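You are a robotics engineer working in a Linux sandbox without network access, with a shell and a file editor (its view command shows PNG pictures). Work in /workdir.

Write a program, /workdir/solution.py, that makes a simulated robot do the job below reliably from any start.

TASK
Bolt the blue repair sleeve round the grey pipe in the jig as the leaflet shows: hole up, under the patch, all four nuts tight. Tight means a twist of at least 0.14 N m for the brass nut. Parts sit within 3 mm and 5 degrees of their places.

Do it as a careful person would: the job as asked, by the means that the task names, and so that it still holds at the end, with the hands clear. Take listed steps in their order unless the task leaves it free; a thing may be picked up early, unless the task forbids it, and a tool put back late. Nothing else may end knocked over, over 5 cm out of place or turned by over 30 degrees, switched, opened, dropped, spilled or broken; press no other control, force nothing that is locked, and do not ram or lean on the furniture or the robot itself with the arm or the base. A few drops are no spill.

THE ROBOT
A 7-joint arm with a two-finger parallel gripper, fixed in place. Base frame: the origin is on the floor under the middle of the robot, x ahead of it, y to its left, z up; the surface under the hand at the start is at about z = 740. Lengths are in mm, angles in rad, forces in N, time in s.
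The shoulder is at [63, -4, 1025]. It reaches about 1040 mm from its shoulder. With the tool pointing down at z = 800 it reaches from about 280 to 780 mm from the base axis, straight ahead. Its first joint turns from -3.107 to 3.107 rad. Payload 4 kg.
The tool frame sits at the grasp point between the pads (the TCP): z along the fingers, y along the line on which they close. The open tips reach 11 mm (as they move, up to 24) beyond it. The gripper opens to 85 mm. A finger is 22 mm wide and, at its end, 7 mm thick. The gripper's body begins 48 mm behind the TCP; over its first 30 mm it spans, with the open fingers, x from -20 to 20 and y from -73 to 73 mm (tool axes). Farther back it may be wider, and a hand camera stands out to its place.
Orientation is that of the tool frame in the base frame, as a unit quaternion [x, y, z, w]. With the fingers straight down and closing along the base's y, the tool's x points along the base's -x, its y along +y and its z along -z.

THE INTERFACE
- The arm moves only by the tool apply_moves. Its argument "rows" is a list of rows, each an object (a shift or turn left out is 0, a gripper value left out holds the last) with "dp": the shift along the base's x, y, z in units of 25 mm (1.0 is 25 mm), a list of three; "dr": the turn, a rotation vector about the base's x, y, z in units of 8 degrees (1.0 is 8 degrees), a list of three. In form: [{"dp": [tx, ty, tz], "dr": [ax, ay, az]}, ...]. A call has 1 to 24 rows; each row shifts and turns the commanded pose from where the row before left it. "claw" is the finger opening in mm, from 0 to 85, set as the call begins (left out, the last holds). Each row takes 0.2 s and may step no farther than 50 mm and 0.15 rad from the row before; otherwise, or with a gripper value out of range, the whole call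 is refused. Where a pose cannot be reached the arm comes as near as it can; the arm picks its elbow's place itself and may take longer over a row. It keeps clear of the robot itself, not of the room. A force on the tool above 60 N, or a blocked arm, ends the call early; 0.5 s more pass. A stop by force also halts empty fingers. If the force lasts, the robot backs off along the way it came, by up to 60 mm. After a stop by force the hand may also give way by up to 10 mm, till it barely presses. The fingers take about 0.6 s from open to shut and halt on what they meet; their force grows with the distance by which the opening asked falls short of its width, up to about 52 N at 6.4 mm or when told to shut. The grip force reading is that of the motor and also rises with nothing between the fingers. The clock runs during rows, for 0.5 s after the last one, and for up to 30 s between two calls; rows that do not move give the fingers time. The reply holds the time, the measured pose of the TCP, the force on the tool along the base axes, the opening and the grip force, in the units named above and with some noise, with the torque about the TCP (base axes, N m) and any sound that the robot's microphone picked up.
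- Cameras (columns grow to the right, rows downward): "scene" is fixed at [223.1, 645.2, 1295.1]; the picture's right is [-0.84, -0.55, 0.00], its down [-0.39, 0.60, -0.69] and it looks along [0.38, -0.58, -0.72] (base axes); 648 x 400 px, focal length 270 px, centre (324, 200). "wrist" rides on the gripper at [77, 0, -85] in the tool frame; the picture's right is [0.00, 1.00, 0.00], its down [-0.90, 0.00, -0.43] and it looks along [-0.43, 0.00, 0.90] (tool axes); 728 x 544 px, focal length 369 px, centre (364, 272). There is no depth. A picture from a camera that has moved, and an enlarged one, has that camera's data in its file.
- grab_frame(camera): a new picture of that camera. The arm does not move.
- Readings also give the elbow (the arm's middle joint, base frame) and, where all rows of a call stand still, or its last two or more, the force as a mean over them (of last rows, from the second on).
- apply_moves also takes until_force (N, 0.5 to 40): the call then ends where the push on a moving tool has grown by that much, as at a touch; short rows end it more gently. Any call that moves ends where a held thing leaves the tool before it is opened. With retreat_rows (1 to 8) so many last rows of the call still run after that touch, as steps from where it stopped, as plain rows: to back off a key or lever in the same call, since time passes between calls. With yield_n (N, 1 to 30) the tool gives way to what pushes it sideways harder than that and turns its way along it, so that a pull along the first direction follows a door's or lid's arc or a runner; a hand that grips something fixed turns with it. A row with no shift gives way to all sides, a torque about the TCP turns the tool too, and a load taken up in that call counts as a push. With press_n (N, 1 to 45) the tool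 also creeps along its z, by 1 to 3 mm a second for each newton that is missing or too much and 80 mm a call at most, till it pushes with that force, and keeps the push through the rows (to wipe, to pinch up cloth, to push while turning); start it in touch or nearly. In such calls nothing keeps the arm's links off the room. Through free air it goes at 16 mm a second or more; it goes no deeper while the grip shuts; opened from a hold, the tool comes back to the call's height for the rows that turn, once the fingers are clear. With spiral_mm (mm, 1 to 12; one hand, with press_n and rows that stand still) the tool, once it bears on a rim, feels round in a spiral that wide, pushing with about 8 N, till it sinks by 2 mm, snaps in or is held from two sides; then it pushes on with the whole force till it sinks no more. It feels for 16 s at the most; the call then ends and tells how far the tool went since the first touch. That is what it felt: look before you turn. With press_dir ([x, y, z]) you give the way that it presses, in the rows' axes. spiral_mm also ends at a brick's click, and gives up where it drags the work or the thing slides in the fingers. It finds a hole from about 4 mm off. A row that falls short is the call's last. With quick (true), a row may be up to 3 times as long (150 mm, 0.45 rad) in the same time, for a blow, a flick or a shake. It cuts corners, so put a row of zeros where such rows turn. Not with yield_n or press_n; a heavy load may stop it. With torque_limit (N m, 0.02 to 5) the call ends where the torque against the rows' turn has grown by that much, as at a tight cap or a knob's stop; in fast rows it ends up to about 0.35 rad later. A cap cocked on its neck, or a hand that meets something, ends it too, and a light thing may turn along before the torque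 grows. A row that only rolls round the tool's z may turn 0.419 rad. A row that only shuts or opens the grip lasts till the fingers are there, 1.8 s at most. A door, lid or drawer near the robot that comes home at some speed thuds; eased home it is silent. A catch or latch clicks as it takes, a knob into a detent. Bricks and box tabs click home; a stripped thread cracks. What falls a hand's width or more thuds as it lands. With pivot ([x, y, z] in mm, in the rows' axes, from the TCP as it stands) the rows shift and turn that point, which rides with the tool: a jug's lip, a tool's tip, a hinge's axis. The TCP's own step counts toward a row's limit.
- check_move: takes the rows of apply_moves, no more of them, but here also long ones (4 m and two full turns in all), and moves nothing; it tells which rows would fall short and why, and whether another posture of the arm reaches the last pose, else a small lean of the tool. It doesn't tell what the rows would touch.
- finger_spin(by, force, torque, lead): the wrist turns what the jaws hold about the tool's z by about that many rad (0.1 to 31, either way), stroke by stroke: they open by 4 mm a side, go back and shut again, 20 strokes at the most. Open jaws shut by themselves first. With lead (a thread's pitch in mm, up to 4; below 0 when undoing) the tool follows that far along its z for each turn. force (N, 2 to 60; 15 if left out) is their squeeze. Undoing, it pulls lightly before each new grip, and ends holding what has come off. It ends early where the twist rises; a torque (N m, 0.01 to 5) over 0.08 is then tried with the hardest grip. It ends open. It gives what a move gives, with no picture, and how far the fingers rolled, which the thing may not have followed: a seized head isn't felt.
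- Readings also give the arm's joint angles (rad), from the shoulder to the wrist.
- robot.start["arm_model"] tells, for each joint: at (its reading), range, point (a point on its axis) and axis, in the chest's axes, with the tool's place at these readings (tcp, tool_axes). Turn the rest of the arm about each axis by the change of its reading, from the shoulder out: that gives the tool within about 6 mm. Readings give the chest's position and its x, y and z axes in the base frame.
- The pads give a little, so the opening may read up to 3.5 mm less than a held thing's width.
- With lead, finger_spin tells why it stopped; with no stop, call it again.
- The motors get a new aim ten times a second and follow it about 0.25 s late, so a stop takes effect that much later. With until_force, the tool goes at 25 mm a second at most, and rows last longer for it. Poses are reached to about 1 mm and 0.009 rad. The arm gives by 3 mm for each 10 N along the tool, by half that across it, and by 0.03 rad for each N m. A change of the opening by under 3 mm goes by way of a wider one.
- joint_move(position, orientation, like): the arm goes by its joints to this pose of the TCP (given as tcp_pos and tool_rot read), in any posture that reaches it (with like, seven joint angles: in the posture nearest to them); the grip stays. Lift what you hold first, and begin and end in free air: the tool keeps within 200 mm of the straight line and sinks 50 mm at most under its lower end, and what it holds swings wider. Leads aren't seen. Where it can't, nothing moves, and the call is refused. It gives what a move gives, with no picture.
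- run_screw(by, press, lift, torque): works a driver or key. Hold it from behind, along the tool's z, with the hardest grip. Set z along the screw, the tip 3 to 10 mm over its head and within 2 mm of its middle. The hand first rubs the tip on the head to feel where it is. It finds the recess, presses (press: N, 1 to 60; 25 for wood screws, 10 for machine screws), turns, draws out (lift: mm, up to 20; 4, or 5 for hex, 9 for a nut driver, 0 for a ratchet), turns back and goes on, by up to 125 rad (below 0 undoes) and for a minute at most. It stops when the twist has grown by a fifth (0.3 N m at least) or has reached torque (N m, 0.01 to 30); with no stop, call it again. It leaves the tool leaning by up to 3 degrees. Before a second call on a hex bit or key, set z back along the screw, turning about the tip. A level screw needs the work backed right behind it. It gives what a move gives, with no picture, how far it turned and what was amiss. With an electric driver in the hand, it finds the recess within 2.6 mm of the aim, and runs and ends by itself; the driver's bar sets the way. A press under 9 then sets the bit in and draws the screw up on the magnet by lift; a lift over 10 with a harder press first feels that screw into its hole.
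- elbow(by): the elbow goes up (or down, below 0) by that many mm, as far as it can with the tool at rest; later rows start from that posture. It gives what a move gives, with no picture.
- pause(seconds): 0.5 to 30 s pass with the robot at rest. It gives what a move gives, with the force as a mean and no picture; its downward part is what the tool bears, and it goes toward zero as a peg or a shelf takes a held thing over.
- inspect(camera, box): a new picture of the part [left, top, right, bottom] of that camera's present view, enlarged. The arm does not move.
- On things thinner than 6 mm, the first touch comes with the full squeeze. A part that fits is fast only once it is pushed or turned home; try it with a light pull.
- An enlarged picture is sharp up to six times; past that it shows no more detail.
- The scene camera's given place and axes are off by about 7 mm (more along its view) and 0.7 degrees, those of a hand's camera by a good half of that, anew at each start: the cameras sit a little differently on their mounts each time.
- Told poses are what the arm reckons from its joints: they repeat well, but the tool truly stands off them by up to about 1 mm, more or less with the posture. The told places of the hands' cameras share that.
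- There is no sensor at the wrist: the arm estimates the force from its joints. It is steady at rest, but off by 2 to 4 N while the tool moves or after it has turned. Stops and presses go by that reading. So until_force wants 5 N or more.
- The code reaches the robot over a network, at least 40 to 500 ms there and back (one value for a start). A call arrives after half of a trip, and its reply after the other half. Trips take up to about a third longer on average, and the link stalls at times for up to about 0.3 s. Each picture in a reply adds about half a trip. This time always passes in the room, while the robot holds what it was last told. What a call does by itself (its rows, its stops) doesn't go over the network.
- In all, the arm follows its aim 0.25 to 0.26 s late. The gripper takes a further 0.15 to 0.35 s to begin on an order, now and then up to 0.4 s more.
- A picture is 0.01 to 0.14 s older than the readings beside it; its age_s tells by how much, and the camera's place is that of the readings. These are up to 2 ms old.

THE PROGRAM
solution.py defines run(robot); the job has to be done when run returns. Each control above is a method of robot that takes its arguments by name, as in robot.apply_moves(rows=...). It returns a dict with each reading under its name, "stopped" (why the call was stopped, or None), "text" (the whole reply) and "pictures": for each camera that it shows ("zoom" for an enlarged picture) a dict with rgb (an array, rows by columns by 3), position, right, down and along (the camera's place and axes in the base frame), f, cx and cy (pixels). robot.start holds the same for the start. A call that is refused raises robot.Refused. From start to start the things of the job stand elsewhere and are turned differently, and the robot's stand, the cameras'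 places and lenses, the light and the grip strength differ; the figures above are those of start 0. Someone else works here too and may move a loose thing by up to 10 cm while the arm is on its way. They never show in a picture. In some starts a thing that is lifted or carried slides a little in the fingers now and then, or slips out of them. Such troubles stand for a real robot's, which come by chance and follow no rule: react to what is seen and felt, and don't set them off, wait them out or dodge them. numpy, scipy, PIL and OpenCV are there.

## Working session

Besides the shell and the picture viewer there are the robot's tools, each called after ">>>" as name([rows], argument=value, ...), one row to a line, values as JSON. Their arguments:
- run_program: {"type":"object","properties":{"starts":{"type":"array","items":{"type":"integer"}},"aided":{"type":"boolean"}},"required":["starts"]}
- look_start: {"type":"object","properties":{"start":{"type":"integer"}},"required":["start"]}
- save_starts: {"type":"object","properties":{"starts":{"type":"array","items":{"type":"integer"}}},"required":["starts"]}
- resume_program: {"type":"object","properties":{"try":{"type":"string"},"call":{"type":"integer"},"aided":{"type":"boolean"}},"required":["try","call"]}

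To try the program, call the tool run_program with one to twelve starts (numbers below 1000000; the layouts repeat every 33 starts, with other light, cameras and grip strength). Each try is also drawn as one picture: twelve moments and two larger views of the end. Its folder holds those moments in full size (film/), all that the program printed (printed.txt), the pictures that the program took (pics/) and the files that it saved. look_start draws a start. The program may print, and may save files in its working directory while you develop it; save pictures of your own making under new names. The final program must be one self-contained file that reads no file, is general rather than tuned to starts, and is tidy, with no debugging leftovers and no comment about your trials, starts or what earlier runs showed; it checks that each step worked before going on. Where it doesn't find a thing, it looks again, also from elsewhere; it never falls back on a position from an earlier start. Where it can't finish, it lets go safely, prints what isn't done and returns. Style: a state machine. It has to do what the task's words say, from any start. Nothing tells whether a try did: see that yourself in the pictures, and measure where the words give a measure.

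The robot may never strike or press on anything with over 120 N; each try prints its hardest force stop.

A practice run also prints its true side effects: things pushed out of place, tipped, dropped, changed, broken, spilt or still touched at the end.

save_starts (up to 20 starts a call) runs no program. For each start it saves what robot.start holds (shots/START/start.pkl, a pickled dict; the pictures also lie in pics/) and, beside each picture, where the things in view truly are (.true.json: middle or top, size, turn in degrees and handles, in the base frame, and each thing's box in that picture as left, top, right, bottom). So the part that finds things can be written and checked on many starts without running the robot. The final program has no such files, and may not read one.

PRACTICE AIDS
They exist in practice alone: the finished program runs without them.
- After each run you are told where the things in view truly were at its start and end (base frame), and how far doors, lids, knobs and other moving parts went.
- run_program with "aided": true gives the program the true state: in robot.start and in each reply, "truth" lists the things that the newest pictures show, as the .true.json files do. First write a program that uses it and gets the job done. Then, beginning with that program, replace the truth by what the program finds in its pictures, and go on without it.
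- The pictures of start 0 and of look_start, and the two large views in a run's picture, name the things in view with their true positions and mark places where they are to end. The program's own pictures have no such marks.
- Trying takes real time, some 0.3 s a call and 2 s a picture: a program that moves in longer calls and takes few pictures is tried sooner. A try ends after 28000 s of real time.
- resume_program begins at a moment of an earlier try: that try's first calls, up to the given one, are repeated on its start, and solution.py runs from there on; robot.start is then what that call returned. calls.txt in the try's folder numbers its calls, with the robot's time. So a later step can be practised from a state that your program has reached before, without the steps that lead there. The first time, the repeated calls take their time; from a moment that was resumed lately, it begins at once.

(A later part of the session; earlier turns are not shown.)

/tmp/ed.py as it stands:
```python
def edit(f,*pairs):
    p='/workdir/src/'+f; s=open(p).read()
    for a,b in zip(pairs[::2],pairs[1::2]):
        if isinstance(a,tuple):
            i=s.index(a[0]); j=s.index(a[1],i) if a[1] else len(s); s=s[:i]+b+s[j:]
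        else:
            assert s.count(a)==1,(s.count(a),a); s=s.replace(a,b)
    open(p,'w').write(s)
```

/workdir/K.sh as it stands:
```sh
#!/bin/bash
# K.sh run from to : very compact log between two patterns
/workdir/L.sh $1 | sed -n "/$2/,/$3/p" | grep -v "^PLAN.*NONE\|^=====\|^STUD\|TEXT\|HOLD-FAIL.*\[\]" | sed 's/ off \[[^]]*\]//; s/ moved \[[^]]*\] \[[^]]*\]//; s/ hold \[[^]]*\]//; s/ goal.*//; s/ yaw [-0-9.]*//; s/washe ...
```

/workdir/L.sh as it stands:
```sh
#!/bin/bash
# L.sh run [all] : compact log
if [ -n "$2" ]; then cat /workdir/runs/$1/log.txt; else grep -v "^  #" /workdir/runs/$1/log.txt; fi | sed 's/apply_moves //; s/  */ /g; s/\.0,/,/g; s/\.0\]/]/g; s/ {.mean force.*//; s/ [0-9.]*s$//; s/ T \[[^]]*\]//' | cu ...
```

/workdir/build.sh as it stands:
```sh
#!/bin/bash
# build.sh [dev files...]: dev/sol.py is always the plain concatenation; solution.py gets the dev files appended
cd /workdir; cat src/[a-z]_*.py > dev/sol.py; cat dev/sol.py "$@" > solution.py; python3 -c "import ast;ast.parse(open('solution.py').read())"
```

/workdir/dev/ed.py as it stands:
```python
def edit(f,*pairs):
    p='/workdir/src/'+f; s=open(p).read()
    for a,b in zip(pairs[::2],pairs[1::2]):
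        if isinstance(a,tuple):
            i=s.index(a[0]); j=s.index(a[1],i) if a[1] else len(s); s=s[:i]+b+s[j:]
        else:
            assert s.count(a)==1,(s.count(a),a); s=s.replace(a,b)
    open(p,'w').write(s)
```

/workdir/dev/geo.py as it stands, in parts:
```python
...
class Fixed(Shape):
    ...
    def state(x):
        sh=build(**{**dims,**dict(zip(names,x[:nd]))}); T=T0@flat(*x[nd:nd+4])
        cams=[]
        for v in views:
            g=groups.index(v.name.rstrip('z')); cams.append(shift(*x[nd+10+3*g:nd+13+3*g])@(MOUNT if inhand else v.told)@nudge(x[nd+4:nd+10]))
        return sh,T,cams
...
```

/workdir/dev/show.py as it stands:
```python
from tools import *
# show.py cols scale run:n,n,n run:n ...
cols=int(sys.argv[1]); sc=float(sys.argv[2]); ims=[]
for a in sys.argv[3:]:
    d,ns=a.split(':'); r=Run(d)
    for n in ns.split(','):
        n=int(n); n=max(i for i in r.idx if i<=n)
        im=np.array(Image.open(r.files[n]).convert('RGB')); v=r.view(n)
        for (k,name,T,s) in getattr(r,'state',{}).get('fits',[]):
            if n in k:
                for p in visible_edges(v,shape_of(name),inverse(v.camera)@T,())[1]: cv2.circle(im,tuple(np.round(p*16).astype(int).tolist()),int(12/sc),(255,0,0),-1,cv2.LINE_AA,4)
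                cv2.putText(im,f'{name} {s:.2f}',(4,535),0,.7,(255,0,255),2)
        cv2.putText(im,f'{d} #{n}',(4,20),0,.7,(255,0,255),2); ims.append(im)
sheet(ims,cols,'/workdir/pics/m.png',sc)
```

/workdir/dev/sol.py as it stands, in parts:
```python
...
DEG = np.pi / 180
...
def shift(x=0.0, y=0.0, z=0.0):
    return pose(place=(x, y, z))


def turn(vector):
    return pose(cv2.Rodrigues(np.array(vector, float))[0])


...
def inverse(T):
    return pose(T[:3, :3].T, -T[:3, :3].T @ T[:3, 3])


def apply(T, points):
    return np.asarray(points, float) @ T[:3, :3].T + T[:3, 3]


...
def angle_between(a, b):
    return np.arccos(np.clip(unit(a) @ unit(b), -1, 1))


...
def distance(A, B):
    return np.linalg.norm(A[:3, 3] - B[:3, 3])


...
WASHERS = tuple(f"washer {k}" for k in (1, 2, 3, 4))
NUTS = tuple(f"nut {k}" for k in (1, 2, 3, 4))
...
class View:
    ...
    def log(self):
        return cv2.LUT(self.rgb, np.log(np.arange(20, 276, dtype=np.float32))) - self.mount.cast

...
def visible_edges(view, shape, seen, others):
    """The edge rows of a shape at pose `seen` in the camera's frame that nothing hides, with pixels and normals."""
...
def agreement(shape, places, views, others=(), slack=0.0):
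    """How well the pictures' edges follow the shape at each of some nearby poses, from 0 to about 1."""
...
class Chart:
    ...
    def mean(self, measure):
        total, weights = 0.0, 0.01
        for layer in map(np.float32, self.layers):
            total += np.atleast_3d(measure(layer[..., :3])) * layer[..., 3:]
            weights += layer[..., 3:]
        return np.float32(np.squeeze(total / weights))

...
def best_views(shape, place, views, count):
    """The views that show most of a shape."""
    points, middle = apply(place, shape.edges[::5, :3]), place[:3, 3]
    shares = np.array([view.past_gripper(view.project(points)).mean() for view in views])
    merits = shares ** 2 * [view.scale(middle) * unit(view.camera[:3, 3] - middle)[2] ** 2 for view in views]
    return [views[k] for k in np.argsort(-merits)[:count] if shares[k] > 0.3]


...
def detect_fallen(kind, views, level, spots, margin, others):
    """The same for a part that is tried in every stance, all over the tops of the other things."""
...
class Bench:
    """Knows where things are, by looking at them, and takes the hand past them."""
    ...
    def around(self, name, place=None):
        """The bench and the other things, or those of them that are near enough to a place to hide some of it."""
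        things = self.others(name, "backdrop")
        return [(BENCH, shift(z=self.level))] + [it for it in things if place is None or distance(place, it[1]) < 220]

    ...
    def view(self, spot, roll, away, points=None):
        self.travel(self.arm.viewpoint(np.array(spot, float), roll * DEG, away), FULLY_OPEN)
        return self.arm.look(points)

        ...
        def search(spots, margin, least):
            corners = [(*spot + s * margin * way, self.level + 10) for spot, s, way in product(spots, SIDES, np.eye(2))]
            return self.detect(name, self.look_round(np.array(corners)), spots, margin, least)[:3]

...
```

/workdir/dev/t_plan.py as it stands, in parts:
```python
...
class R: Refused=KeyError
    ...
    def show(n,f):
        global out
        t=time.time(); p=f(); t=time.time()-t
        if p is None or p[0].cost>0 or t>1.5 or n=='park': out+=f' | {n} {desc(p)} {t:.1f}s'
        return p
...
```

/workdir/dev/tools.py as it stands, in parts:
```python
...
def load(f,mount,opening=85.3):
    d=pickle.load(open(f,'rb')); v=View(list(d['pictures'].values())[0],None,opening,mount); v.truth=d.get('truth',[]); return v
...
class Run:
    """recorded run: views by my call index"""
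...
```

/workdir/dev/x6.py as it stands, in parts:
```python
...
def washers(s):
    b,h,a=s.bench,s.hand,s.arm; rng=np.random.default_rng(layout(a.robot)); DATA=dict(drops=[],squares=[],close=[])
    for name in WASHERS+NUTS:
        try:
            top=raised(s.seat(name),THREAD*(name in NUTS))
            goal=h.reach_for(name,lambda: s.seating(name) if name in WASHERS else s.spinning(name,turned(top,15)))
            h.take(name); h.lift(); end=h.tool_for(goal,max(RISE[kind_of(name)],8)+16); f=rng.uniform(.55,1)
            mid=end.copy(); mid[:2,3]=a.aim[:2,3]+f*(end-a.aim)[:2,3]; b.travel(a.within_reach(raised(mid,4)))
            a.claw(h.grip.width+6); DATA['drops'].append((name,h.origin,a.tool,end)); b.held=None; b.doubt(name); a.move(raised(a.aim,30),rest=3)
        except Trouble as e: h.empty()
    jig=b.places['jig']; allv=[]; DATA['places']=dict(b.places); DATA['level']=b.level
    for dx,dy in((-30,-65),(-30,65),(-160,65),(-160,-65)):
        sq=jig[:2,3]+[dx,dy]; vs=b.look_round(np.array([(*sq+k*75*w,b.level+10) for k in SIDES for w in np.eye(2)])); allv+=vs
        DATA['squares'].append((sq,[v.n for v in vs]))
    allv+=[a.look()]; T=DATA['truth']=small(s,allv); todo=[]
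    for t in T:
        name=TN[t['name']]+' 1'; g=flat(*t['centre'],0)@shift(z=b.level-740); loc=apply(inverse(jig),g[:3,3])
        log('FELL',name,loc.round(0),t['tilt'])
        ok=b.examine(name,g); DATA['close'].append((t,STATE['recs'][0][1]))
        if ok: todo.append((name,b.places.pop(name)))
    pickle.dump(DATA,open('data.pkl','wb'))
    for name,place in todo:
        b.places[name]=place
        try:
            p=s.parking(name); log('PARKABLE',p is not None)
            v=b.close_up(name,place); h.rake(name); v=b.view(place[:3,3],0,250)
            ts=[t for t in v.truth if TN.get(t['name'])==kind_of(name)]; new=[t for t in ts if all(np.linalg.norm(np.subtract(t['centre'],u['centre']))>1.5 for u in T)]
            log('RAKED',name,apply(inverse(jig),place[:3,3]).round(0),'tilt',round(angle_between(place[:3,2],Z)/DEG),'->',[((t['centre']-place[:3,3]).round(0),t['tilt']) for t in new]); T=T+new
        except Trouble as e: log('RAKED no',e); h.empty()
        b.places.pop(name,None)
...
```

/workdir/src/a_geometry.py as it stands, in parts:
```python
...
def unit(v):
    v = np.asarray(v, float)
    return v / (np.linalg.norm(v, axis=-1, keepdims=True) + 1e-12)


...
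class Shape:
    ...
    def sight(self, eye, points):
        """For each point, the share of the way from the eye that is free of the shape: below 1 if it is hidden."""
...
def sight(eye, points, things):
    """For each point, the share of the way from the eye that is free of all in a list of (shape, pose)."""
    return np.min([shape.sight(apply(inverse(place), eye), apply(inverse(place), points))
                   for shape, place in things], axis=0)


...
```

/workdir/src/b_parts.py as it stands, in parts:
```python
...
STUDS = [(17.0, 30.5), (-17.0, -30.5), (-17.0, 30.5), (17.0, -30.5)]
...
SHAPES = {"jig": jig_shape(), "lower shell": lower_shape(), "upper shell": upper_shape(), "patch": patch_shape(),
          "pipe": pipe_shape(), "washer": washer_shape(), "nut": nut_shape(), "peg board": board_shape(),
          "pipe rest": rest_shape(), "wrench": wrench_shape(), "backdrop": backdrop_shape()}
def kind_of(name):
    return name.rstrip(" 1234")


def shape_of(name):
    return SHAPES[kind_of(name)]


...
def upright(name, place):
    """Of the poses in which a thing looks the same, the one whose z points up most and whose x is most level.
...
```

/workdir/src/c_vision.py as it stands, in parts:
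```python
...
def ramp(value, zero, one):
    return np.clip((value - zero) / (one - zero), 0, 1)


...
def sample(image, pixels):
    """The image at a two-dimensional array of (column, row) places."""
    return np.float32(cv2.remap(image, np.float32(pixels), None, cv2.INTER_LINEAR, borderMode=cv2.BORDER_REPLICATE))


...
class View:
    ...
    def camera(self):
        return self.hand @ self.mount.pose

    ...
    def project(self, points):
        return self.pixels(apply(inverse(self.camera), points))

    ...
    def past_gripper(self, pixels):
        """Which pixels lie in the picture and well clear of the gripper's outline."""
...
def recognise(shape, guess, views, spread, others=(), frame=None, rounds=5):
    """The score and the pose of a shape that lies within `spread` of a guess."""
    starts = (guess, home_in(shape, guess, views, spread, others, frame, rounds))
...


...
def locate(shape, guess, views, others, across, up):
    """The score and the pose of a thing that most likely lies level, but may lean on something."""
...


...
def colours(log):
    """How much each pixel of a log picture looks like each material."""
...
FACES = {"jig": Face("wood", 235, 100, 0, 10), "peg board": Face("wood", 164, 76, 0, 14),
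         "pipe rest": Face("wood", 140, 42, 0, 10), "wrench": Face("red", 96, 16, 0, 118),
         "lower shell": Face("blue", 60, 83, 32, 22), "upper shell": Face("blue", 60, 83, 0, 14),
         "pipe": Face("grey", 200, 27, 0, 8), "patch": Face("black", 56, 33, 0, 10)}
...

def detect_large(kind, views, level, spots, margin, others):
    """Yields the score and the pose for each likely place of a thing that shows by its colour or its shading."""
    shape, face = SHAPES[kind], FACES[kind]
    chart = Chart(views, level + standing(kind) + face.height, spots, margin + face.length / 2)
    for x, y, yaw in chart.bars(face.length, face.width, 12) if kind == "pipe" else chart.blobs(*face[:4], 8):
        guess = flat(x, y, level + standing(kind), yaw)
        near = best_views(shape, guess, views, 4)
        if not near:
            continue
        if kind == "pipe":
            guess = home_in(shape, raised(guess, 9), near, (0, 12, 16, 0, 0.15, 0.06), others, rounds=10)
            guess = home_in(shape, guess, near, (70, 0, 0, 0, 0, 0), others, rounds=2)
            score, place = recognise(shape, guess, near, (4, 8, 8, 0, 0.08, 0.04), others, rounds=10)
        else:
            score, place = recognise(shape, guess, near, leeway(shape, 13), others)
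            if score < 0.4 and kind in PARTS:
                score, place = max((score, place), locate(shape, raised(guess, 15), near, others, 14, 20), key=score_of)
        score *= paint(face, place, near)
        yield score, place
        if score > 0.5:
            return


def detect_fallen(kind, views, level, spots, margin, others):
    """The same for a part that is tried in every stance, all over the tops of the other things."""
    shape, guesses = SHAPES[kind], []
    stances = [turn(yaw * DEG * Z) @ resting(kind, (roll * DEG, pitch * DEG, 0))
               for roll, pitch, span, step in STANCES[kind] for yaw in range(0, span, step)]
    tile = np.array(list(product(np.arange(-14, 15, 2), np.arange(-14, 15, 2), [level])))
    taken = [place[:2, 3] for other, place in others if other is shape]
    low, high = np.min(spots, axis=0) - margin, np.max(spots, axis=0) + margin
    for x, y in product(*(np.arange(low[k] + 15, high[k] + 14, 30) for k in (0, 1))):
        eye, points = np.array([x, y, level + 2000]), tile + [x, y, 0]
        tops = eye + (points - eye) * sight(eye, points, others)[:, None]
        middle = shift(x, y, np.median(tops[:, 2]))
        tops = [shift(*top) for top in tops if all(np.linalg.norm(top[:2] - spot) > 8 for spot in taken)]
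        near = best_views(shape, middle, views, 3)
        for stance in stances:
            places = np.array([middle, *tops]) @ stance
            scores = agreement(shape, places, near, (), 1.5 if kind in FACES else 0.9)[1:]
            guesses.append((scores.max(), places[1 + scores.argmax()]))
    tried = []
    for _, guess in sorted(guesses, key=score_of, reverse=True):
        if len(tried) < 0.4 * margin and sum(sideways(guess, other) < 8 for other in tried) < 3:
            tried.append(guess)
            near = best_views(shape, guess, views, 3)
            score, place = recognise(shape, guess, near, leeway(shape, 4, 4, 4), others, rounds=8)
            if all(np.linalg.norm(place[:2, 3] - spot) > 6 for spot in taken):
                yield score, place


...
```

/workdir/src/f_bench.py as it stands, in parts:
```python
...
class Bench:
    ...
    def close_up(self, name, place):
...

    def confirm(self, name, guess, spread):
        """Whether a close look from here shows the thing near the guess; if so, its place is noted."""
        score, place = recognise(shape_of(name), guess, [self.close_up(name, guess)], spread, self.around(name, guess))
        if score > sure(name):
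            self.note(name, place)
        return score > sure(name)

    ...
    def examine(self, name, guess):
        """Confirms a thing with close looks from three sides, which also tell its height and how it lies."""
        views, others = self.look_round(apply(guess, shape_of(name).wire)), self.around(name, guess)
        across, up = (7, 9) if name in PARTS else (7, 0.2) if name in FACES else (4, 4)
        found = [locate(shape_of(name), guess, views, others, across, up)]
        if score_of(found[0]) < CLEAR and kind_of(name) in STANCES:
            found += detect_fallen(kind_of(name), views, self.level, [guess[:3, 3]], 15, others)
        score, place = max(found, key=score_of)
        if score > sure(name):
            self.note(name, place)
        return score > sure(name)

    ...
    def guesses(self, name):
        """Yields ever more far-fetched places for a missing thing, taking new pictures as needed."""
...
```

```bash
cd /workdir; for s in 132 133 134 138 141 144 146 148; do echo "== $s"; ./K.sh 013_start$s "FELL" "END" | grep -E "^(PARKABLE|RAKED|Trace|.*Error)" | sed 's/array//g; s/PARKABLE//; s/RAKED//; s/\.\([],]\| \)/\1/g' | tr -d '\n' | sed 's/  */ /g'| cut -c1-700; echo; done
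```

```text
== 132
 - w1 [12 51 16] t28 -> [(([-1, -0, -8]), 52)] + w1 [-6 8 53] t13 -> [(([ 5, -18, 1]), 15)] + w1 [-62 135 1] t0 -> [(([-14, -3, -0]), 0)] + n1 [-23 15 53] t37 -> [(([-67, 14, -29]), 90), (([-17, -43, -38]), 180), (([-80, 23, -29]), 90)] + n1 [-1 94 24] t90 -> [(([-13, -0, -1]), 0)] - w1 [49 17 19] t72 -> [(([-7, 0, -8]), 0)] + n1 [-1 94 25] t90 -> [(([ 4, -13, -1]), 90)] + n1 [ 61 -63 6] t90 -> [(([ 7, 4, -0]), 90)]

== 133
 + w1 [ 30 -17 47] t43 -> [(([ 23, 28, -36]), 0)] + w1 [-11 127 1] t0 -> [(([16, -9, -0]), 180)] + w1 [-11 -18 52] t0 -> [(([-1, -2, 1]), 6)] + w1 [ 3 65 1] t0 -> [] - n1 [68 18 16] t90 -> [(([-4, -9, -1]), 90), (([-87, -70, -12]), 0)] + n1 [-24 71 5] t0 -> [(([-16, 9, -0]), 0), (([-37, 24, -0]), 0)] - n1 [ 1 23 47] t90 -> [(([-37, 25, -41]), 90)] + n1 [ 0 87 5] t0 -> [(([ -8, -31, -0]), 0)]

== 134
 - no no grip on the w1 is free + w1 [-24 96 10] t75 -> [(([12, -8, -7]), 10), (([ 1, -22, -9]), 180)] + w1 [-24 96 10] t75 -> [] + w1 [-18 62 2] t0 -> [(([-27, -18, 1]), 12), (([-34, -30, -1]), 180), (([ -8, -14, -1]), 0)] + n1 [49 72 6] t0 -> [(([ 3, -2, -1]), 0)] - n1 [-69 14 16] t0 -> [(([-10, -0, -1]), 0)] + no no grip on the n1 is free + n1 [ 1 79 6] t90 -> [(([ 4, -9, -2]), 180)]

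== 138
 + w1 [ 2 71 1] t0 -> [(([-9, 18, 0]), 0)] - w1 [ 0 31 47] t47 -> [(([-8, 0, -6]), 0)] + w1 [ 47 108 1] t0 -> [(([12, 9, 0]), 180)] + n1 [-7 90 4] t0 -> [(([ 4, 20, 1]), 0), (([65, 6, 42]), 90)] + no no grip on the n1 is free + n1 [17 30 67] t0 -> [] + w1 [110 30 16] t40 -> [(([-47, -83, -15]), 0)]

== 141
 + w1 [ 52 -37 11] t0 -> [(([18, 6, -3]), 52)] + w1 [-28 89 1] t0 -> [(([ 7, -16, -0]), 180)] + w1 [-28 89 2] t0 -> [(([ 12, -32, -0]), 180)] + n1 [109 -47 16] t90 -> [(([ 14, -7, -10]), 90)] + n1 [-16 64 7] t90 -> [(([ -1, -10, -0]), 90)] + n1 [-74 -67 7] t90 -> [(([ 5, 10, -2]), 180)] + n1 [ 9 75 6] t0 -> [(([ 7, -19, -1]), 0)]

== 144
 - no no grip on the w1 is free + w1 [-44 61 1] t0 -> [] + n1 [-45 105 5] t0 -> [] + n1 [27 61 4] t0 -> [] + n1 [-21 103 5] t0 -> [(([23, 50, -0]), 0), (([ 8, 18, -0]), 180), (([ 0, -8, -0]), 180), (([ + n1 [-3 88 6] t23 -> [] + w1 [52 68 0] t0 -> []

== 146
 + w1 [ 22 -19 53] t11 -> [] - w1 [ 1 93 8] t80 -> [(([19, 5, -6]), 167)] - w1 [-58 26 12] t0 -> [(([-16, -0, -1]), 0)] - w1 [ 0 93 8] t80 -> [(([26, 2, -5]), 167), (([ 19, -10, -7]), 0)] + n1 [23 62 7] t90 -> [(([68, -2, 50]), 7), (([ 0, -20, 2]), 92), (([ 2, -5, -1]), 90)] + n1 [-18 13 54] t39 -> [(([-23, -64, -38]), 90)] + n1 [23 62 6] t90 -> [(([ 2, -7, 0]), 90)] + n1 [ 22 -10 59] t15 -> [(([ 3, 3, -8]), 36)]

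== 148
 + w1 [-24 66 1] t0 -> [] + w1 [-24 16 53] t0 -> [(([-10, -16, -37]), 28)] + w1 [ 2 61 1] t0 -> [(([-2, 7, 1]), 0)] + n1 [-19 108 6] t90 -> [(([7, 3, 2]), 90), (([ 40, -21, -0]), 0), (([45, 28, 5]), 61)] + n1 [-35 69 8] t20 -> [(([-39, 20, 0]), 90), (([-18, -1, -2]), 0)] + n1 [ 6 57 8] t0 -> [(([-24, 2, 2]), 90)] + n1 [19 5 57] t14 -> [(([-13, 38, -40]), 90)] - w1 [70 19 19] t90 -> [(([-9, -0, -7]), 180), (([-55, -63, -17]), 0)]
```

```bash
cd /workdir && ./L.sh 013_start133 1 | grep -B7 -A3 "TROUBLE the pipe has left" | cut -c1-170;  ./L.sh 013_start133 1 | grep -B5 -A3 "TROUBLE the upper shell has left" | cut -c1-170
```

```text
 #84 inspect [120, 152, 615, 523]
CONFIRM pipe True 0.59 [454.4 221.2 752.9] yaw 86.5 tilt 0.0 off [ 0.74 -0.08 0.01] truth [455, 220, 753] 87 tilt 149 d=1.3 #84
PLAN pipe 0.9s hold [-53. -0. 18.66] z [ 0. 0. -1.] w 26.8 op 34.8 cost 0 goal [554.1 232.0 772.5] yaw 90.0 tilt 0.0
 #85 {'rows': 3, 'claw': 34.8} t 170.0 [451.7, 166.4, 816.3] F [-2, -0.4, -1.2] w 34.8 0.0 
 #86 {'rows': 9, 'until_force': 10} t 172.4 [451.5, 167.7, 771.5] F [2.4, -0.1, 1.2] w 34.8 0.2 
 #87 {'rows': 3, 'claw': 18.8} t 174.2 [451.8, 167.4, 771.9] F [0.4, 1, 1] w 26.4 35.0
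 #88 {'rows': 3} t 175.4 [451.9, 166.8, 788] F [0.6, 0, 0] w 26.8 0.1 
TROUBLE the pipe has left the fingers
HOLD-FAIL pipe [] truth [455, 220, 753] 87 tilt 149 d=1.3 #84
===== recover 175.4 #88
 #89 {'rows': 6} t 176.6 [452.2, 166, 800.2] F [1.4, 0.3, 0.3] w 19.2 0.1 stopped in row 3: the held thing left the tool; the commanded pose is now the measured one {'sto
PLAN upper shell 0.0s hold [ 0. -30.5 20.76] z [-0. 0. -1.] w 60 op 68 cost 10 goal [553.7 232.1 772.5] yaw 90.0 tilt 0.0
 #187 {'rows': 3, 'claw': 68} t 362.3 [557.3, 29.8, 805.6] F [-0.5, -0.4, -1.9] w 68.4 0.0 
 #188 {'rows': 9, 'until_force': 10} t 364.9 [556.4, 29.3, 761] F [1.2, 0.2, 0.4] w 68.4 0.1 
 #189 {'rows': 3, 'claw': 52.0} t 367.1 [556.9, 29.8, 761.3] F [0.8, -0.8, 1.3] w 60.0 43.1
 #190 {'rows': 3} t 368.4 [557.4, 29.7, 777.8] F [-0.8, -0.7, 6.7] w 58.4 3.7 
TROUBLE the upper shell has left the fingers
HOLD-FAIL upper shell [] truth [558, 60, 750] -180 tilt 0 d=1.9 #186
===== recover 368.4 #190
 #191 {'rows': 6} t 369.5 [557.7, 29.7, 787.5] F [1.5, -0.8, 2.8] w 52.0 0.1 stopped in row 3: the held thing left the tool; the commanded pose is now the measured one {'
```

```bash
cd /workdir && for s in 132 133 134 138 141 144 146 148; do echo -n "$s: "; grep -A1 "^FELL" runs/013_start$s/log.txt | python3 -c "
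import sys,re
L=[l for l in sys.stdin]
" ; python3 - $s <<'E'
import sys,re
L=[l for l in open(f'/workdir/runs/013_start{sys.argv[1]}/log.txt') if l.startswith(('FELL','EXAMINE'))]
o=[]
for a,b in zip(L,L[1:]):
    if a.startswith('FELL'):
        m=re.search(r'(True|False) (\S+) .*? tilt (\S+) off \[(.*?)\]',b); off=sum(float(x)**2 for x in m[4].split())**.5
        n=re.search(r'#(\d+)',b)[1]
        o.append(m[2][1:] if m[1]=='True' and off<3 else f"<{a[5]}{re.sub(r'[. ]+',' ',a[a.index('['):].strip())} {m[2]} off{off:.0f} t{float(m[3]):.0f} #{n}>")
print(*o)
E
done
cat > dev/t_small.py <<'E'
from tools import *
import sol
TN={'thick washer':'washer','brass nut':'nut'}
out=[]
for s in sys.argv[2:]:
    r=Run(f'013_start{s}'); D=pickle.load(open(r.d+'/data.pkl','rb'))
    b=Bench(None); b.level=D['level']; b.places={k:v for k,v in D['places'].items() if k not in WASHERS+NUTS}
    T=D['truth']
    for sq,ns in D['squares']:
        vs=[r.view(n) for n in ns]
        for kind in('washer','nut'):
            t0=time.process_time(); F=sorted(detect_fallen(kind,vs,b.level,[sq],75,b.around(kind+' 1')),key=score_of,reverse=True)
            out.append((s,sq,ns,kind,F,[t for t in T if TN[t['name']]==kind],b.level,time.process_time()-t0))
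pickle.dump(out,open(sys.argv[1],'wb'))
E
cat > dev/r_small.py <<'E'
from tools import *
R=[x for f in ('/tmp/sa.pkl','/tmp/sb.pkl') for x in pickle.load(open(f,'rb'))]
best={};fal=[]
for s,sq,ns,kind,F,T,lv,dt in R:
    P=[]
    for sc,p in F:
        if all(distance(p,q)>6 for _,q in P): P.append((sc,p))
    C=[np.array(t['centre'])+[0,0,lv-740] for t in T]
    f=[(sc,p) for sc,p in P if all(np.linalg.norm((p[:3,3]-c)*[1,1,.5])>10 for c in C)]
    fal.append(round(f[0][0],2) if f else 0)
    for t,c in zip(T,C):
        if np.abs(c[:2]-sq).max()<68:
            sc=max([sc for sc,p in P if np.linalg.norm((p[:3,3]-c)*[1,1,.5])<=10] or [0]); k=(s,kind,*t['centre'])
            best[k]=max(best.get(k,(-1,)),(round(sc,2),sum(x>sc for x,_ in f),t['tilt'],ns[0]))
print('true',len(best),*[f'{v[0]:.2f}'[1:] for v in sorted(best.values())])
print('bad',*[f'{k[0]}{k[1][0]}{np.array(k[2:]).astype(int)} s{v[0]:.2f} r{v[1]} t{v[2]} #{v[3]};' for k,v in best.items() if v[1]>1 or v[0]<.33])
print('false w',*[f'{x:.2f}'[1:] for x in sorted(fal[::2])[::-1]]);print('false n',*[f'{x:.2f}'[1:] for x in sorted(fal[1::2])[::-1]]); print('time',np.mean([x[-1] for x in R]))
E
cat > dev/S.sh <<'E'
cd /workdir; ./build.sh; cd dev; export OMP_NUM_THREADS=1 OPENBLAS_NUM_THREADS=1
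timeout 560 python3 t_small.py /tmp/sa.pkl 132 133 134 138 & timeout 560 python3 t_small.py /tmp/sb.pkl 141 144 146 148; wait; python3 r_small.py
E
bash dev/S.sh
```

```text
132: .52 .65 .59 .73 .57 .52 <n[-9 80 24 ] 90 0.59 off16 t90 #292> .62
133: .59 .60 .66 .60 .65 .70 .58 .68
134: .47 .57 <w[-35 94 9 ] 91 0.49 off11 t75 #252> .56 .55 .47 .65 .53
138: .72 .53 .71 <n[105 44 16 ] 90 0.42 off2 t92 #289> .66 .67 .61 .50
141: .63 .55 <w[-154 86 9 ] 90 0.33 off3 t80 #256> <w[-39 104 1 ] 0 0.58 off18 t0 #264> .54 .58 .58 .52
144: <w[-9 80 1 ] 0 0.37 off2 t4 #234> .53 .57 .54 .53 .46 .53 .54
146: .50 <w[ 8 79 3 ] 168 0.55 off17 t80 #243> .65 <w[-6 79 1 ] 0 0.46 off17 t80 #259> <n[12 73 11 ] 87 0.57 off16 t90 #267> .61 .61 .65
148: .49 .68 .44 .57 .66 .53 .56 .50
true 59 .00 .00 .00 .00 .00 .00 .00 .00 .47 .49 .49 .49 .49 .50 .51 .52 .52 .54 .54 .54 .54 .55 .55 .56 .56 .57 .58 .58 .59 .59 .59 .59 .60 .60 .61 .61 .61 .61 .62 .62 .63 .63 .64 .65 .66 .66 .66 .67 .68 .68 .69 .69 .70 .70 .71 .72 .77 .79 .83
bad 132w[554 292 756] s0.00 r19 t28 #213; 132w[588 329 759] s0.49 r3 t108 #213; 133w[573 219 793] s0.68 r2 t6 #313; 133w[571 260 787] s0.00 r20 t138 #321; 134w[561 196 749] s0.00 r20 t91 #223; 138w[624 280 787] s0.00 r18 t47 #238; 141w[466 303 741] s0.72 r2 t180 #201; 144w[575 321 741] s0.49 r2 t0 #195; 144w[682 327 788] s0.00 r19 t57 #205; 144w[594 287 741] s0.69 r2 t180 #195; 146w[578 275 741] s0.54 r2 t0 #200; 146w[674 303 793] s0.00 r20 t7 #208; 146w[578 289 743] s0.00 r20 t168 #208; 148w[594 333 741] s0.55 r2 t0 #208; 148w[636 400 759] s0.00 r20 t90 #208;
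false w .81 .80 .79 .77 .75 .74 .73 .71 .68 .67 .67 .66 .65 .64 .64 .61 .57 .56 .53 .53 .52 .52 .51 .50 .50 .49 .49 .47 .46 .45 .43 .43
false n .87 .77 .47 .47 .47 .46 .45 .45 .43 .42 .41 .36 .36 .36 .35 .34 .34 .34 .32 .31 .31 .31 .30 .30 .29 .29 .28 .27 .27 .26 .26 .25
time 11.9802920900625
```

```bash
cd /workdir/dev && export OMP_NUM_THREADS=1 OPENBLAS_NUM_THREADS=1 && cat > f_small.py <<'E'
from tools import *
R=[x for f in ('/tmp/sa.pkl','/tmp/sb.pkl') for x in pickle.load(open(f,'rb'))]
rows=[];last=None
for s,sq,ns,kind,F,T,lv,dt in R:
    if s!=last:
        r=Run(f'013_start{s}'); D=pickle.load(open(r.d+'/data.pkl','rb')); last=s
        b=Bench(None); b.level=D['level']; b.places={k:v for k,v in D['places'].items() if k not in WASHERS+NUTS}
    vs=[r.view(n) for n in ns]; P=[]; sh=SHAPES[kind]; O=b.around(kind)
    for sc,p in F:
        if sc>.38 and all(distance(p,q)>6 for _,q in P): P.append((sc,p))
    C=[np.array(t['centre'])+[0,0,lv-740] for t in T]
    for sc,p in P:
        p=upright(kind,p) if 0 else p; near=best_views(sh,p,vs,3)
        vis=[visible_edges(v,sh,inverse(v.camera)@p,O)[0][:,6].sum()/sh.edges[:,6].sum() for v in vs]
        per=[agreement(sh,[p],[v],O)[0] for v in vs]
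        g=agreement(sh,[p]+[shift(*apply(turn(a*DEG*Z),7*X))@p for a in range(0,360,5)],near,O)[1:]
        d=min(np.linalg.norm((p[:3,3]-c)*[1,1,.5]) for c in C)
        rows.append((s,ns[0],kind,d,sc,apply(inverse(b.places['jig']),p[:3,3]),angle_between(upright(kind,p)[:3,2],Z)/DEG,np.array(vis),np.array(per),g.max(),p))
pickle.dump(rows,open('/tmp/rows.pkl','wb'))
def pr(x): print(x[0],x[1],x[2][0],f'd{x[3]:.0f} {x[4]:.2f}',x[5].round().astype(int),f't{x[6]:.0f}',(x[7]*100).astype(int),(x[8]*100).astype(int),f'g{x[9]:.2f}')
F=sorted([x for x in rows if x[3]>10],key=lambda x:-x[4]); print(len(F))
for x in F[:60:4]: pr(x)
print('flat false')
for x in [x for x in F if x[6]<50][:12]: pr(x)
print('true')
for x in sorted([x for x in rows if x[3]<=10],key=lambda x:-x[9])[:8]: pr(x)
E
timeout 500 python3 f_small.py
```

```text
253
138 238 n d64 0.87 [  0 -43  17] t49 [15  0  0] [87  0  0] g0.77
144 195 w d46 0.80 [-43 -11  18] t90 [ 0 42  0] [ 0 80  0] g0.82
133 313 w d47 0.75 [-58 -12  24] t90 [ 5 50 11] [25 81 38] g0.74
141 209 w d44 0.71 [ 16 -28  59] t0 [ 0  0 74] [ 0  0 70] g0.18
144 205 w d21 0.67 [ 17 -27  60] t0 [75 22  0] [67 17  0] g0.18
132 221 w d54 0.64 [ -3 101  24] t78 [ 6  0 48] [14  0 64] g0.22
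133 329 w d58 0.62 [ 45 121   8] t90 [22 55 55] [34 69 66] g0.61
148 214 w d97 0.57 [ 59 140   9] t79 [29 61 30] [35 74 47] g0.57
132 221 w d130 0.56 [ 96 150   9] t90 [ 69  39 100] [34 28 82] g0.55
146 222 w d107 0.56 [ -5 186   8] t72 [69 41 88] [20 54 83] g0.50
146 222 w d116 0.54 [-21 194   8] t72 [68 38 63] [21 61 85] g0.50
144 211 w d145 0.53 [ 32 220  10] t90 [68  7 37] [77  0 18] g0.51
146 222 w d131 0.53 [-41 205   8] t72 [68 38 58] [19 61 84] g0.49
133 337 w d46 0.52 [-48 156  13] t79 [45 75 43] [44 83  7] g0.46
133 337 w d20 0.52 [  4 135  13] t79 [45 75 43] [42 82  8] g0.42
flat false
138 238 n d64 0.87 [  0 -43  17] t49 [15  0  0] [87  0  0] g0.77
134 207 n d34 0.77 [  0 -43  20] t49 [16  0  0] [76  0  0] g0.65
141 209 w d44 0.71 [ 16 -28  59] t0 [ 0  0 74] [ 0  0 70] g0.18
144 205 w d21 0.67 [ 17 -27  60] t0 [75 22  0] [67 17  0] g0.18
148 208 w d60 0.65 [ 17 -27  61] t13 [ 0 19 83] [ 0 15 64] g0.14
133 321 w d17 0.65 [ 17 -28  61] t16 [83 27  0] [64  4  0] g0.13
132 213 w d40 0.61 [ 16 -27  61] t14 [83 20  0] [60 12  0] g0.12
148 208 w d74 0.53 [ 20 -40  20] t40 [0 8 5] [ 0 21 31] g0.19
132 213 w d56 0.52 [ 18 -41  20] t22 [15  9  0] [76 10  0] g0.19
144 205 w d21 0.52 [ 17 -29  52] t13 [67 28  0] [57 37  0] g0.17
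138 238 w d62 0.49 [ 16 -28  60] t18 [83 31  0] [61 13  0] g0.12
148 208 w d42 0.47 [18 31 53] t12 [61 55 66] [52 49 40] g0.11
true
148 208 w d1 0.55 [ 3 61  1] t0 [64 50 71] [44 52 65] g0.24
132 221 n d1 0.52 [-1 92 23] t78 [ 0  0 40] [ 0  0 52] g0.23
133 321 w d2 0.76 [-11 -19  51] t13 [37  0  0] [76  0  0] g0.20
133 329 n d3 0.51 [ 1 88  8] t0 [ 6  0 48] [11  0 50] g0.18
144 205 n d1 0.57 [-3 88  6] t23 [67  0 65] [67  0 46] g0.16
134 207 n d1 0.58 [ 1 78  6] t90 [65 61 65] [51 61 60] g0.16
138 238 w d1 0.75 [ 2 71  1] t0 [70 56 62] [78 71 75] g0.16
134 207 w d1 0.49 [65 17 18] t66 [63 50 69] [48 46 50] g0.16
```

```bash
cd /workdir/dev && python3 - <<'E'
from ed import edit
edit('c_vision.py',
'''def detect_large(kind, views,''','''def credit(kind, found, views, others):
    """A found score and pose, marked down if a small part has the wrong colour, or would fit as well a little aside."""
    (score, place), shares = found, []
    if kind in FACES:
        return found
    colour, radius = {"washer": ("grey", 7.0), "nut": ("wood", 5.4)}[kind]
    ring = np.array([apply(turn(yaw * DEG * Z), radius * X) for yaw in range(0, 360, 5)])
    for view in views:
        pixels = view.project(apply(place, ring))
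        seen = view.past_gripper(pixels) & (sight(view.camera[:3, 3], apply(place, ring), others) == 1)
        shares += list(colours(sample(view.log, pixels[None]))[colour][0, seen])
    aside = agreement(SHAPES[kind], [place, *(shift(*7 * way) @ place for way in unit(ring))], views, others)[1:]
    return (score - max(aside.max() - 0.25, 0)) * ramp(sum(shares) / max(len(shares), 20), 0.1, 0.5), place


def detect_large(kind, views,''',
'''            guesses.append((scores.max(), places[1 + scores.argmax()]))''',
'''            guesses.append((scores.max() - 0.8 * np.percentile(scores, 95), places[1 + scores.argmax()]))''',
'''                yield score, place


def unrolled''','''                yield credit(kind, (score, place), near, others)


def unrolled''')
edit('f_bench.py',
'''        score, place = recognise(shape_of(name), guess, [self.close_up(name, guess)], spread, self.around(name, guess))
''','''        views, others = [self.close_up(name, guess)], self.around(name, guess)
        score, place = credit(kind_of(name), recognise(shape_of(name), guess, views, spread, others), views, others)
''',
'''        found = [locate(shape_of(name), guess, views, others, across, up)]
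''','''        found = [credit(kind_of(name), locate(shape_of(name), guess, views, others, across, up), views, others)]
''')
E
sed -n 16,19p ../src/a_geometry.py; bash S.sh
```

```text
def unit(v):
    v = np.asarray(v, float)
    return v / (np.linalg.norm(v, axis=-1, keepdims=True) + 1e-12)

true 59 .00 .00 .00 .00 .12 .26 .35 .47 .48 .49 .49 .49 .50 .50 .51 .52 .52 .53 .54 .54 .54 .54 .55 .56 .56 .57 .57 .58 .58 .59 .59 .59 .59 .60 .60 .61 .61 .61 .61 .62 .62 .63 .63 .65 .66 .66 .66 .67 .68 .68 .69 .69 .70 .70 .71 .72 .77 .79 .83
bad 133w[571 260 787] s0.00 r8 t138 #321; 134n[673 218 796] s0.26 r3 t127 #199; 144w[682 327 788] s0.12 r8 t57 #205; 146w[674 303 793] s0.00 r12 t7 #208; 146w[578 289 743] s0.00 r12 t168 #208; 148w[636 400 759] s0.00 r11 t90 #208;
false w .38 .38 .37 .36 .35 .35 .35 .34 .34 .34 .32 .32 .32 .31 .31 .31 .31 .30 .30 .30 .30 .30 .29 .29 .29 .28 .27 .27 .26 .26 .22 .22
false n .39 .37 .34 .33 .32 .32 .32 .32 .32 .31 .30 .30 .30 .29 .29 .29 .29 .29 .28 .28 .28 .28 .27 .27 .27 .26 .26 .26 .26 .26 .25 .24
time 12.721585941359377
```

```bash
cd /workdir/dev && export OMP_NUM_THREADS=1 OPENBLAS_NUM_THREADS=1 && cat > t_credit.py <<'E'
from tools import *
import re
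# colour share and credit of all accepted small-part confirms in recorded runs
for d in sys.argv[1:]:
    r=Run(os.path.basename(d)); ok={int(m) for m in re.findall(r'^(?:CONFIRM|EXAMINE) (?:washer|nut) . True.* d=[012]\.\d #(\d+)',open(r.d+'/log.txt').read(),re.M)}; o={'washer':[],'nut':[]}
    for ns,name,T,sc in r.state['fits']:
        k=kind_of(name)
        if k in o and ns[-1] in ok:
            vs=[r.view(n) for n in ns]; colour,radius={"washer": ("grey", 7.0), "nut": ("wood", 5.4)}[k]
            ring=np.array([apply(turn(y*DEG*Z),radius*X) for y in range(0,360,5)]); sh=[]
            for v in vs:
                px=v.project(apply(T,ring)); sh+=list(colours(sample(v.log,px[None]))[colour][0,v.past_gripper(px)])
            o[k].append((round(float(np.mean(sh)),2),round(float(credit(k,(sc,T),vs,[])[0]/sc),2),ns[-1]))
    print(d[-3:],*[f'{k[0]}{min(v)}{min(x[1] for x in v)}' for k,v in o.items() if v],end=' | ',flush=True)
E
timeout 550 python3 t_credit.py ../runs/011_* ../runs/012_* ../runs/013_* | sed 's/, /,/g'
```

```text
Traceback (most recent call last):
  File "/workdir/dev/t_credit.py", line 13, in <module>
    o[k].append((round(float(np.mean(sh)),2),round(float(credit(k,(sc,T),vs,[])[0]/sc),2),ns[-1]))
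                                                         ~~~~~~^^^^^^^^^^^^^^^^
  File "/workdir/dev/sol.py", line 876, in credit
    seen = view.past_gripper(pixels) & (sight(view.camera[:3, 3], apply(place, ring), others) == 1)
                                        ~~~~~^^^^^^^^^^^^^^^^^^^^^^^^^^^^^^^^^^^^^^^^^^^^^^^^
  File "/workdir/dev/sol.py", line 209, in sight
    return np.min([shape.sight(apply(inverse(place), eye), apply(inverse(place), points))
           ~~~~~~^^^^^^^^^^^^^^^^^^^^^^^^^^^^^^^^^^^^^^^^^^^^^^^^^^^^^^^^^^^^^^^^^^^^^^^^
ValueError: zero-size array to reduction operation minimum which has no identity
```

```bash
cd /workdir/dev && export OMP_NUM_THREADS=1 OPENBLAS_NUM_THREADS=1 && sed -i 's/vs,\[\])/vs,[(BENCH,shift(z=730))])/' t_credit.py && timeout 550 python3 t_credit.py ../runs/011_* ../runs/012_* ../runs/013_* | sed 's/, /,/g'; python3 - <<'E'
from tools import *
import os
a=[]
for s,c in((133,[571,260,787]),(134,[673,218,796]),(144,[682,327,788]),(146,[674,303,793]),(146,[578,289,743]),(148,[636,400,759])):
    D=pickle.load(open(f'/workdir/runs/013_start{s}/data.pkl','rb'))
    a+=[f'013_start{s}:{ns[1]}' for t,ns in D['close'] if t['centre']==c]
os.system('python3 show.py 3 0.5 '+' '.join(a))
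E
```

```text
t66 w(1.0,1.0,195)1.0 n(0.51,1.0,345)1.0 | t68 w(0.41,0.77,466)0.77 | t69 w(1.0,1.0,179)1.0 n(0.55,1.0,322)1.0 | t74 w(1.0,1.0,243)1.0 n(0.61,1.0,326)1.0 | t75 | t76 | t78 w(1.0,1.0,294)1.0 n(0.47,0.91,470)0.91 | t82 w(1.0,1.0,159)1.0 n(0.51,1.0,286)1.0 | t83 w(1.0,1.0,240)1.0 n(0.59,1.0,415)1.0 | t84 w(1.0,1.0,172)1.0 n(0.47,0.92,521)0.92 | 101 w(1.0,1.0,251)1.0 n(0.54,1.0,580)1.0 | 102 w(1.0,1.0,179)1.0 n(0.52,1.0,331)1.0 | 107 w(1.0,1.0,188)1.0 n(0.51,1.0,344)1.0 | 108 w(1.0,1.0,203)1.0 n(0.56,1.0,390)1.0 | 109 w(1.0,1.0,371)1.0 n(0.58,1.0,541)1.0 | 111 w(1.0,1.0,137)1.0 n(0.46,0.91,249)0.91 | 113 w(1.0,1.0,306)1.0 n(0.57,1.0,1091)1.0 | 116 w(1.0,1.0,221)1.0 n(0.52,1.0,377)1.0 | 117 w(1.0,1.0,164)1.0 n(0.55,1.0,514)1.0 | t99 w(1.0,0.98,276)0.98 n(0.57,1.0,311)1.0 | 132 w(0.57,1.0,284)1.0 n(0.65,1.0,268)1.0 | 133 w(0.99,1.0,352)1.0 n(0.76,1.0,400)1.0 | 134 w(0.44,0.84,236)0.84 n(0.54,1.0,276)1.0 | 138 w(0.57,1.0,275)1.0 n(0.73,1.0,305)1.0 | 141 w(1.0,1.0,129)1.0 n(0.74,1.0,294)1.0 | 144 w(0.42,0.81,240)0.81 n(0.63,1.0,272)1.0 | 146 w(0.68,1.0,235)1.0 n(0.6,1.0,275)1.0 | 148 w(0.64,1.0,249)1.0 n(0.58,1.0,265)1.0 | 
```

View /workdir/pics/m.png

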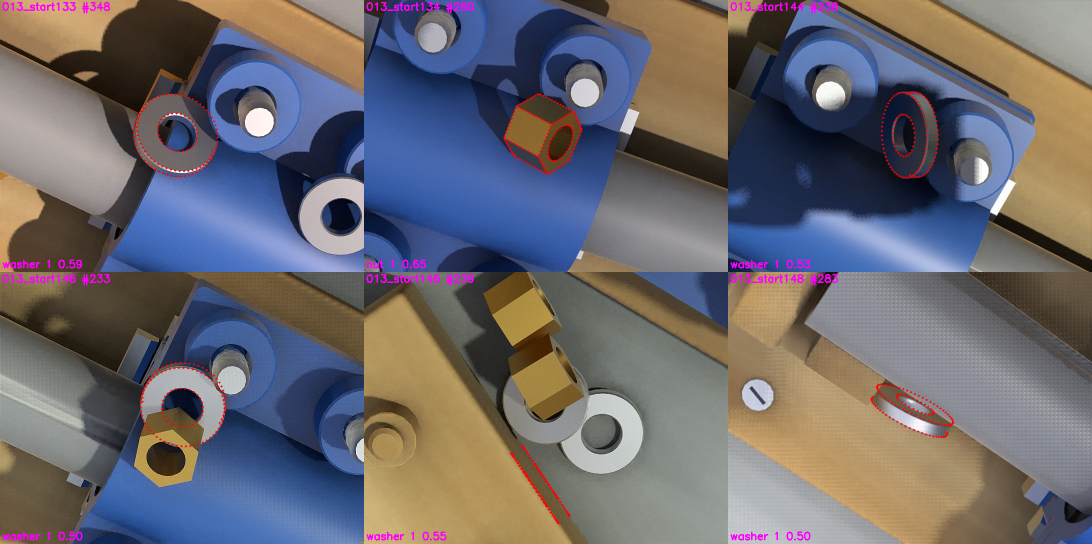

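```bash
cd /workdir/dev && python3 - <<'E'
from ed import edit
edit('c_vision.py',
('def credit(','def detect_large('),'''def credit(kind, found, views, others):
    """Marks down the score of a small part that is blue, like a bare boss, or that would fit a little aside too."""
    (score, place), blue = found, [1.0]
    if kind in FACES:
        return found
    ring = np.array([apply(turn(yaw * DEG * Z), 6.5 * X) for yaw in range(0, 360, 5)])
    for view in views:
        pixels = view.project(apply(place, ring))
        seen = view.past_gripper(pixels) & (sight(view.camera[:3, 3], apply(place, ring), others) == 1)
        blue += list(colours(sample(view.log, pixels[None]))["blue"][0, seen])
    aside = agreement(SHAPES[kind], [place, *(shift(*way) @ place for way in ring)], views, others)[1:]
    return (score - max(aside.max() - 0.25, 0)) * ramp(np.mean(blue), 0.9, 0.6), place


''',
'''        middle = shift(x, y, np.median(tops[:, 2]))
''','''        middle = shift(x, y, np.median(tops[:, 2]))
        wedged = cv2.dilate(tops[:, 2].reshape(15, 15), np.ones((7, 7))).ravel() - 7
        tops = np.vstack([tops, np.c_[tops[:, :2], wedged][wedged > tops[:, 2] + 3]])
''')
E
bash S.sh
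```

```text
true 59 .00 .00 .31 .47 .48 .49 .49 .49 .49 .49 .50 .50 .51 .52 .52 .53 .54 .54 .54 .54 .55 .55 .56 .56 .57 .57 .58 .58 .59 .59 .59 .59 .60 .60 .61 .61 .61 .61 .62 .62 .63 .63 .65 .66 .66 .66 .67 .68 .68 .69 .69 .70 .70 .71 .71 .72 .77 .79 .83
bad 133w[571 260 787] s0.31 r4 t138 #321; 146w[578 289 743] s0.00 r14 t168 #208; 148w[636 400 759] s0.00 r15 t90 #208;
false w .64 .52 .51 .51 .47 .43 .43 .41 .41 .40 .40 .38 .38 .38 .38 .35 .35 .35 .34 .34 .34 .34 .33 .33 .32 .32 .32 .32 .31 .31 .29 .27
false n .47 .42 .37 .33 .32 .32 .32 .32 .32 .32 .32 .32 .31 .31 .31 .30 .30 .29 .29 .29 .29 .29 .29 .28 .28 .27 .27 .26 .26 .26 .26 .25
time 13.401286973624998
```

```bash
cd /workdir/dev && export OMP_NUM_THREADS=1 OPENBLAS_NUM_THREADS=1 && cat > t_credit.py <<'E'
from tools import *
import re
# blue share of accepted small parts, and of bare bosses
ring=np.array([apply(turn(y*DEG*Z),6.5*X) for y in range(0,360,5)])
def share(T,vs,O):
    sh=[]
    for v in vs:
        px=v.project(apply(T,ring)); sh+=list(colours(sample(v.log,px[None]))['blue'][0,v.past_gripper(px)&(sight(v.camera[:3,3],apply(T,ring),O)==1)])
    return round(float(np.mean(sh)),2) if len(sh)>15 else None
for d in sys.argv[1:]:
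    r=Run(os.path.basename(d)); ok={int(m) for m in re.findall(r'^(?:CONFIRM|EXAMINE) (?:washer|nut) . True.* d=[012]\.\d #(\d+)',open(r.d+'/log.txt').read(),re.M)}; o=[];c=[];bo=[]
    O=[(SHAPES[k],r.state['places'][k]) for k in('jig','lower shell','upper shell') if k in r.state['places']]
    for ns,name,T,sc in r.state['fits']:
        k=kind_of(name)
        if k in('washer','nut') and ns[-1] in ok:
            vs=[r.view(n) for n in ns]; o.append(share(T,vs,O) or 0); c.append(round(float(credit(k,(sc,T),vs,O)[0]/sc),2))
        if k=='upper shell' and sc>.45:
            vs=[r.view(n) for n in ns]; bo+=[share(T@shift(*q,21),vs,O[:2]) for q in STUDS]
    print(d[-3:],max(o+[0]),min(c+[1]),min([x for x in bo if x is not None]+[1]),end=' | ',flush=True)
E
timeout 550 python3 t_credit.py ../runs/010_* ../runs/011_* ../runs/012_* ../runs/013_*
```

```text
t33 0 1 0.67 | t34 0 1.0 0.0 | t36 0.03 1.0 0.77 | t38 0.01 0.94 0.0 | t39 0 1.0 0.32 | t40 0.03 1.0 0.41 | t41 0 1.0 0.73 | t44 0.03 1.0 0.21 | t48 0.03 1.0 0.0 | t53 0.02 1.0 0.59 | t66 0.03 1.0 0.0 | t68 0.21 0.0 0.0 | t69 0.01 1.0 0.58 | t74 0.01 1.0 0.69 | t75 0 1 0.75 | t76 0 1 0.6 | t78 0.02 1.0 0.38 | t82 0 1.0 0.62 | t83 0.03 1.0 0.0 | t84 0.11 1.0 0.49 | 101 0.03 1.0 0.0 | 102 0.01 0.99 0.0 | 107 0.03 1.0 0.0 | 108 0.02 1.0 0.0 | 109 0.04 1.0 0.0 | 111 0.01 1.0 0.0 | 113 0.04 1.0 0.0 | 116 0.01 1.0 0.0 | 117 0.01 1.0 0.0 | t99 0.02 1.0 0.0 | 132 0.03 1.0 0.72 | 133 0 1.0 0.0 | 134 0.06 1.0 0.0 | 138 0.28 1.0 0.63 | 141 0 1.0 0.65 | 144 0.42 1.0 0.23 | 146 0.06 1.0 0.86 | 148 0.14 1.0 0.69 | 
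```

```bash
cd /workdir/dev && export OMP_NUM_THREADS=1 OPENBLAS_NUM_THREADS=1 && sed -i 's/ramp(np.mean(blue), 0.9, 0.6)/ramp(np.mean(blue), 0.7, 0.35)/' ../src/c_vision.py; sed -i "s/for x in F\[:60:4\]: pr(x)/for x in F[:12]: pr(x)\nsys.exit()/" f_small.py; timeout 500 python3 f_small.py
```

```text
20
132 221 w d54 0.64 [ -3 101  24] t78 [ 6  0 48] [14  0 64] g0.22
132 213 w d56 0.52 [ 18 -41  20] t22 [15  9  0] [76 10  0] g0.19
141 209 w d77 0.51 [17 30 52] t0 [61 57 55] [61 48 43] g0.14
144 205 w d57 0.51 [18 32 52] t15 [51 47 53] [46 62 44] g0.11
144 211 w d11 0.47 [-3 89  8] t32 [ 5  0 30] [ 6  0 46] g0.11
134 199 n d18 0.47 [-16 -34  67] t51 [ 0 38  0] [ 0 46  0] g0.11
148 208 w d75 0.43 [ 21 -41  18] t22 [ 0 16 12] [ 0 13 68] g0.17
138 238 w d77 0.43 [ 19 -42  22] t21 [16 19  0] [76 13  0] g0.21
133 313 n d60 0.42 [-17 -34  67] t84 [18 27  0] [ 8 41  0] g0.00
138 252 w d35 0.41 [ 11 106   8] t65 [52  0 90] [49  0 55] g0.36
134 199 w d112 0.41 [-103  -12   18] t90 [ 0 23 31] [ 0 36 82] g0.45
138 238 w d23 0.41 [-8 92  4] t23 [72  0 33] [36  0 51] g0.06
```

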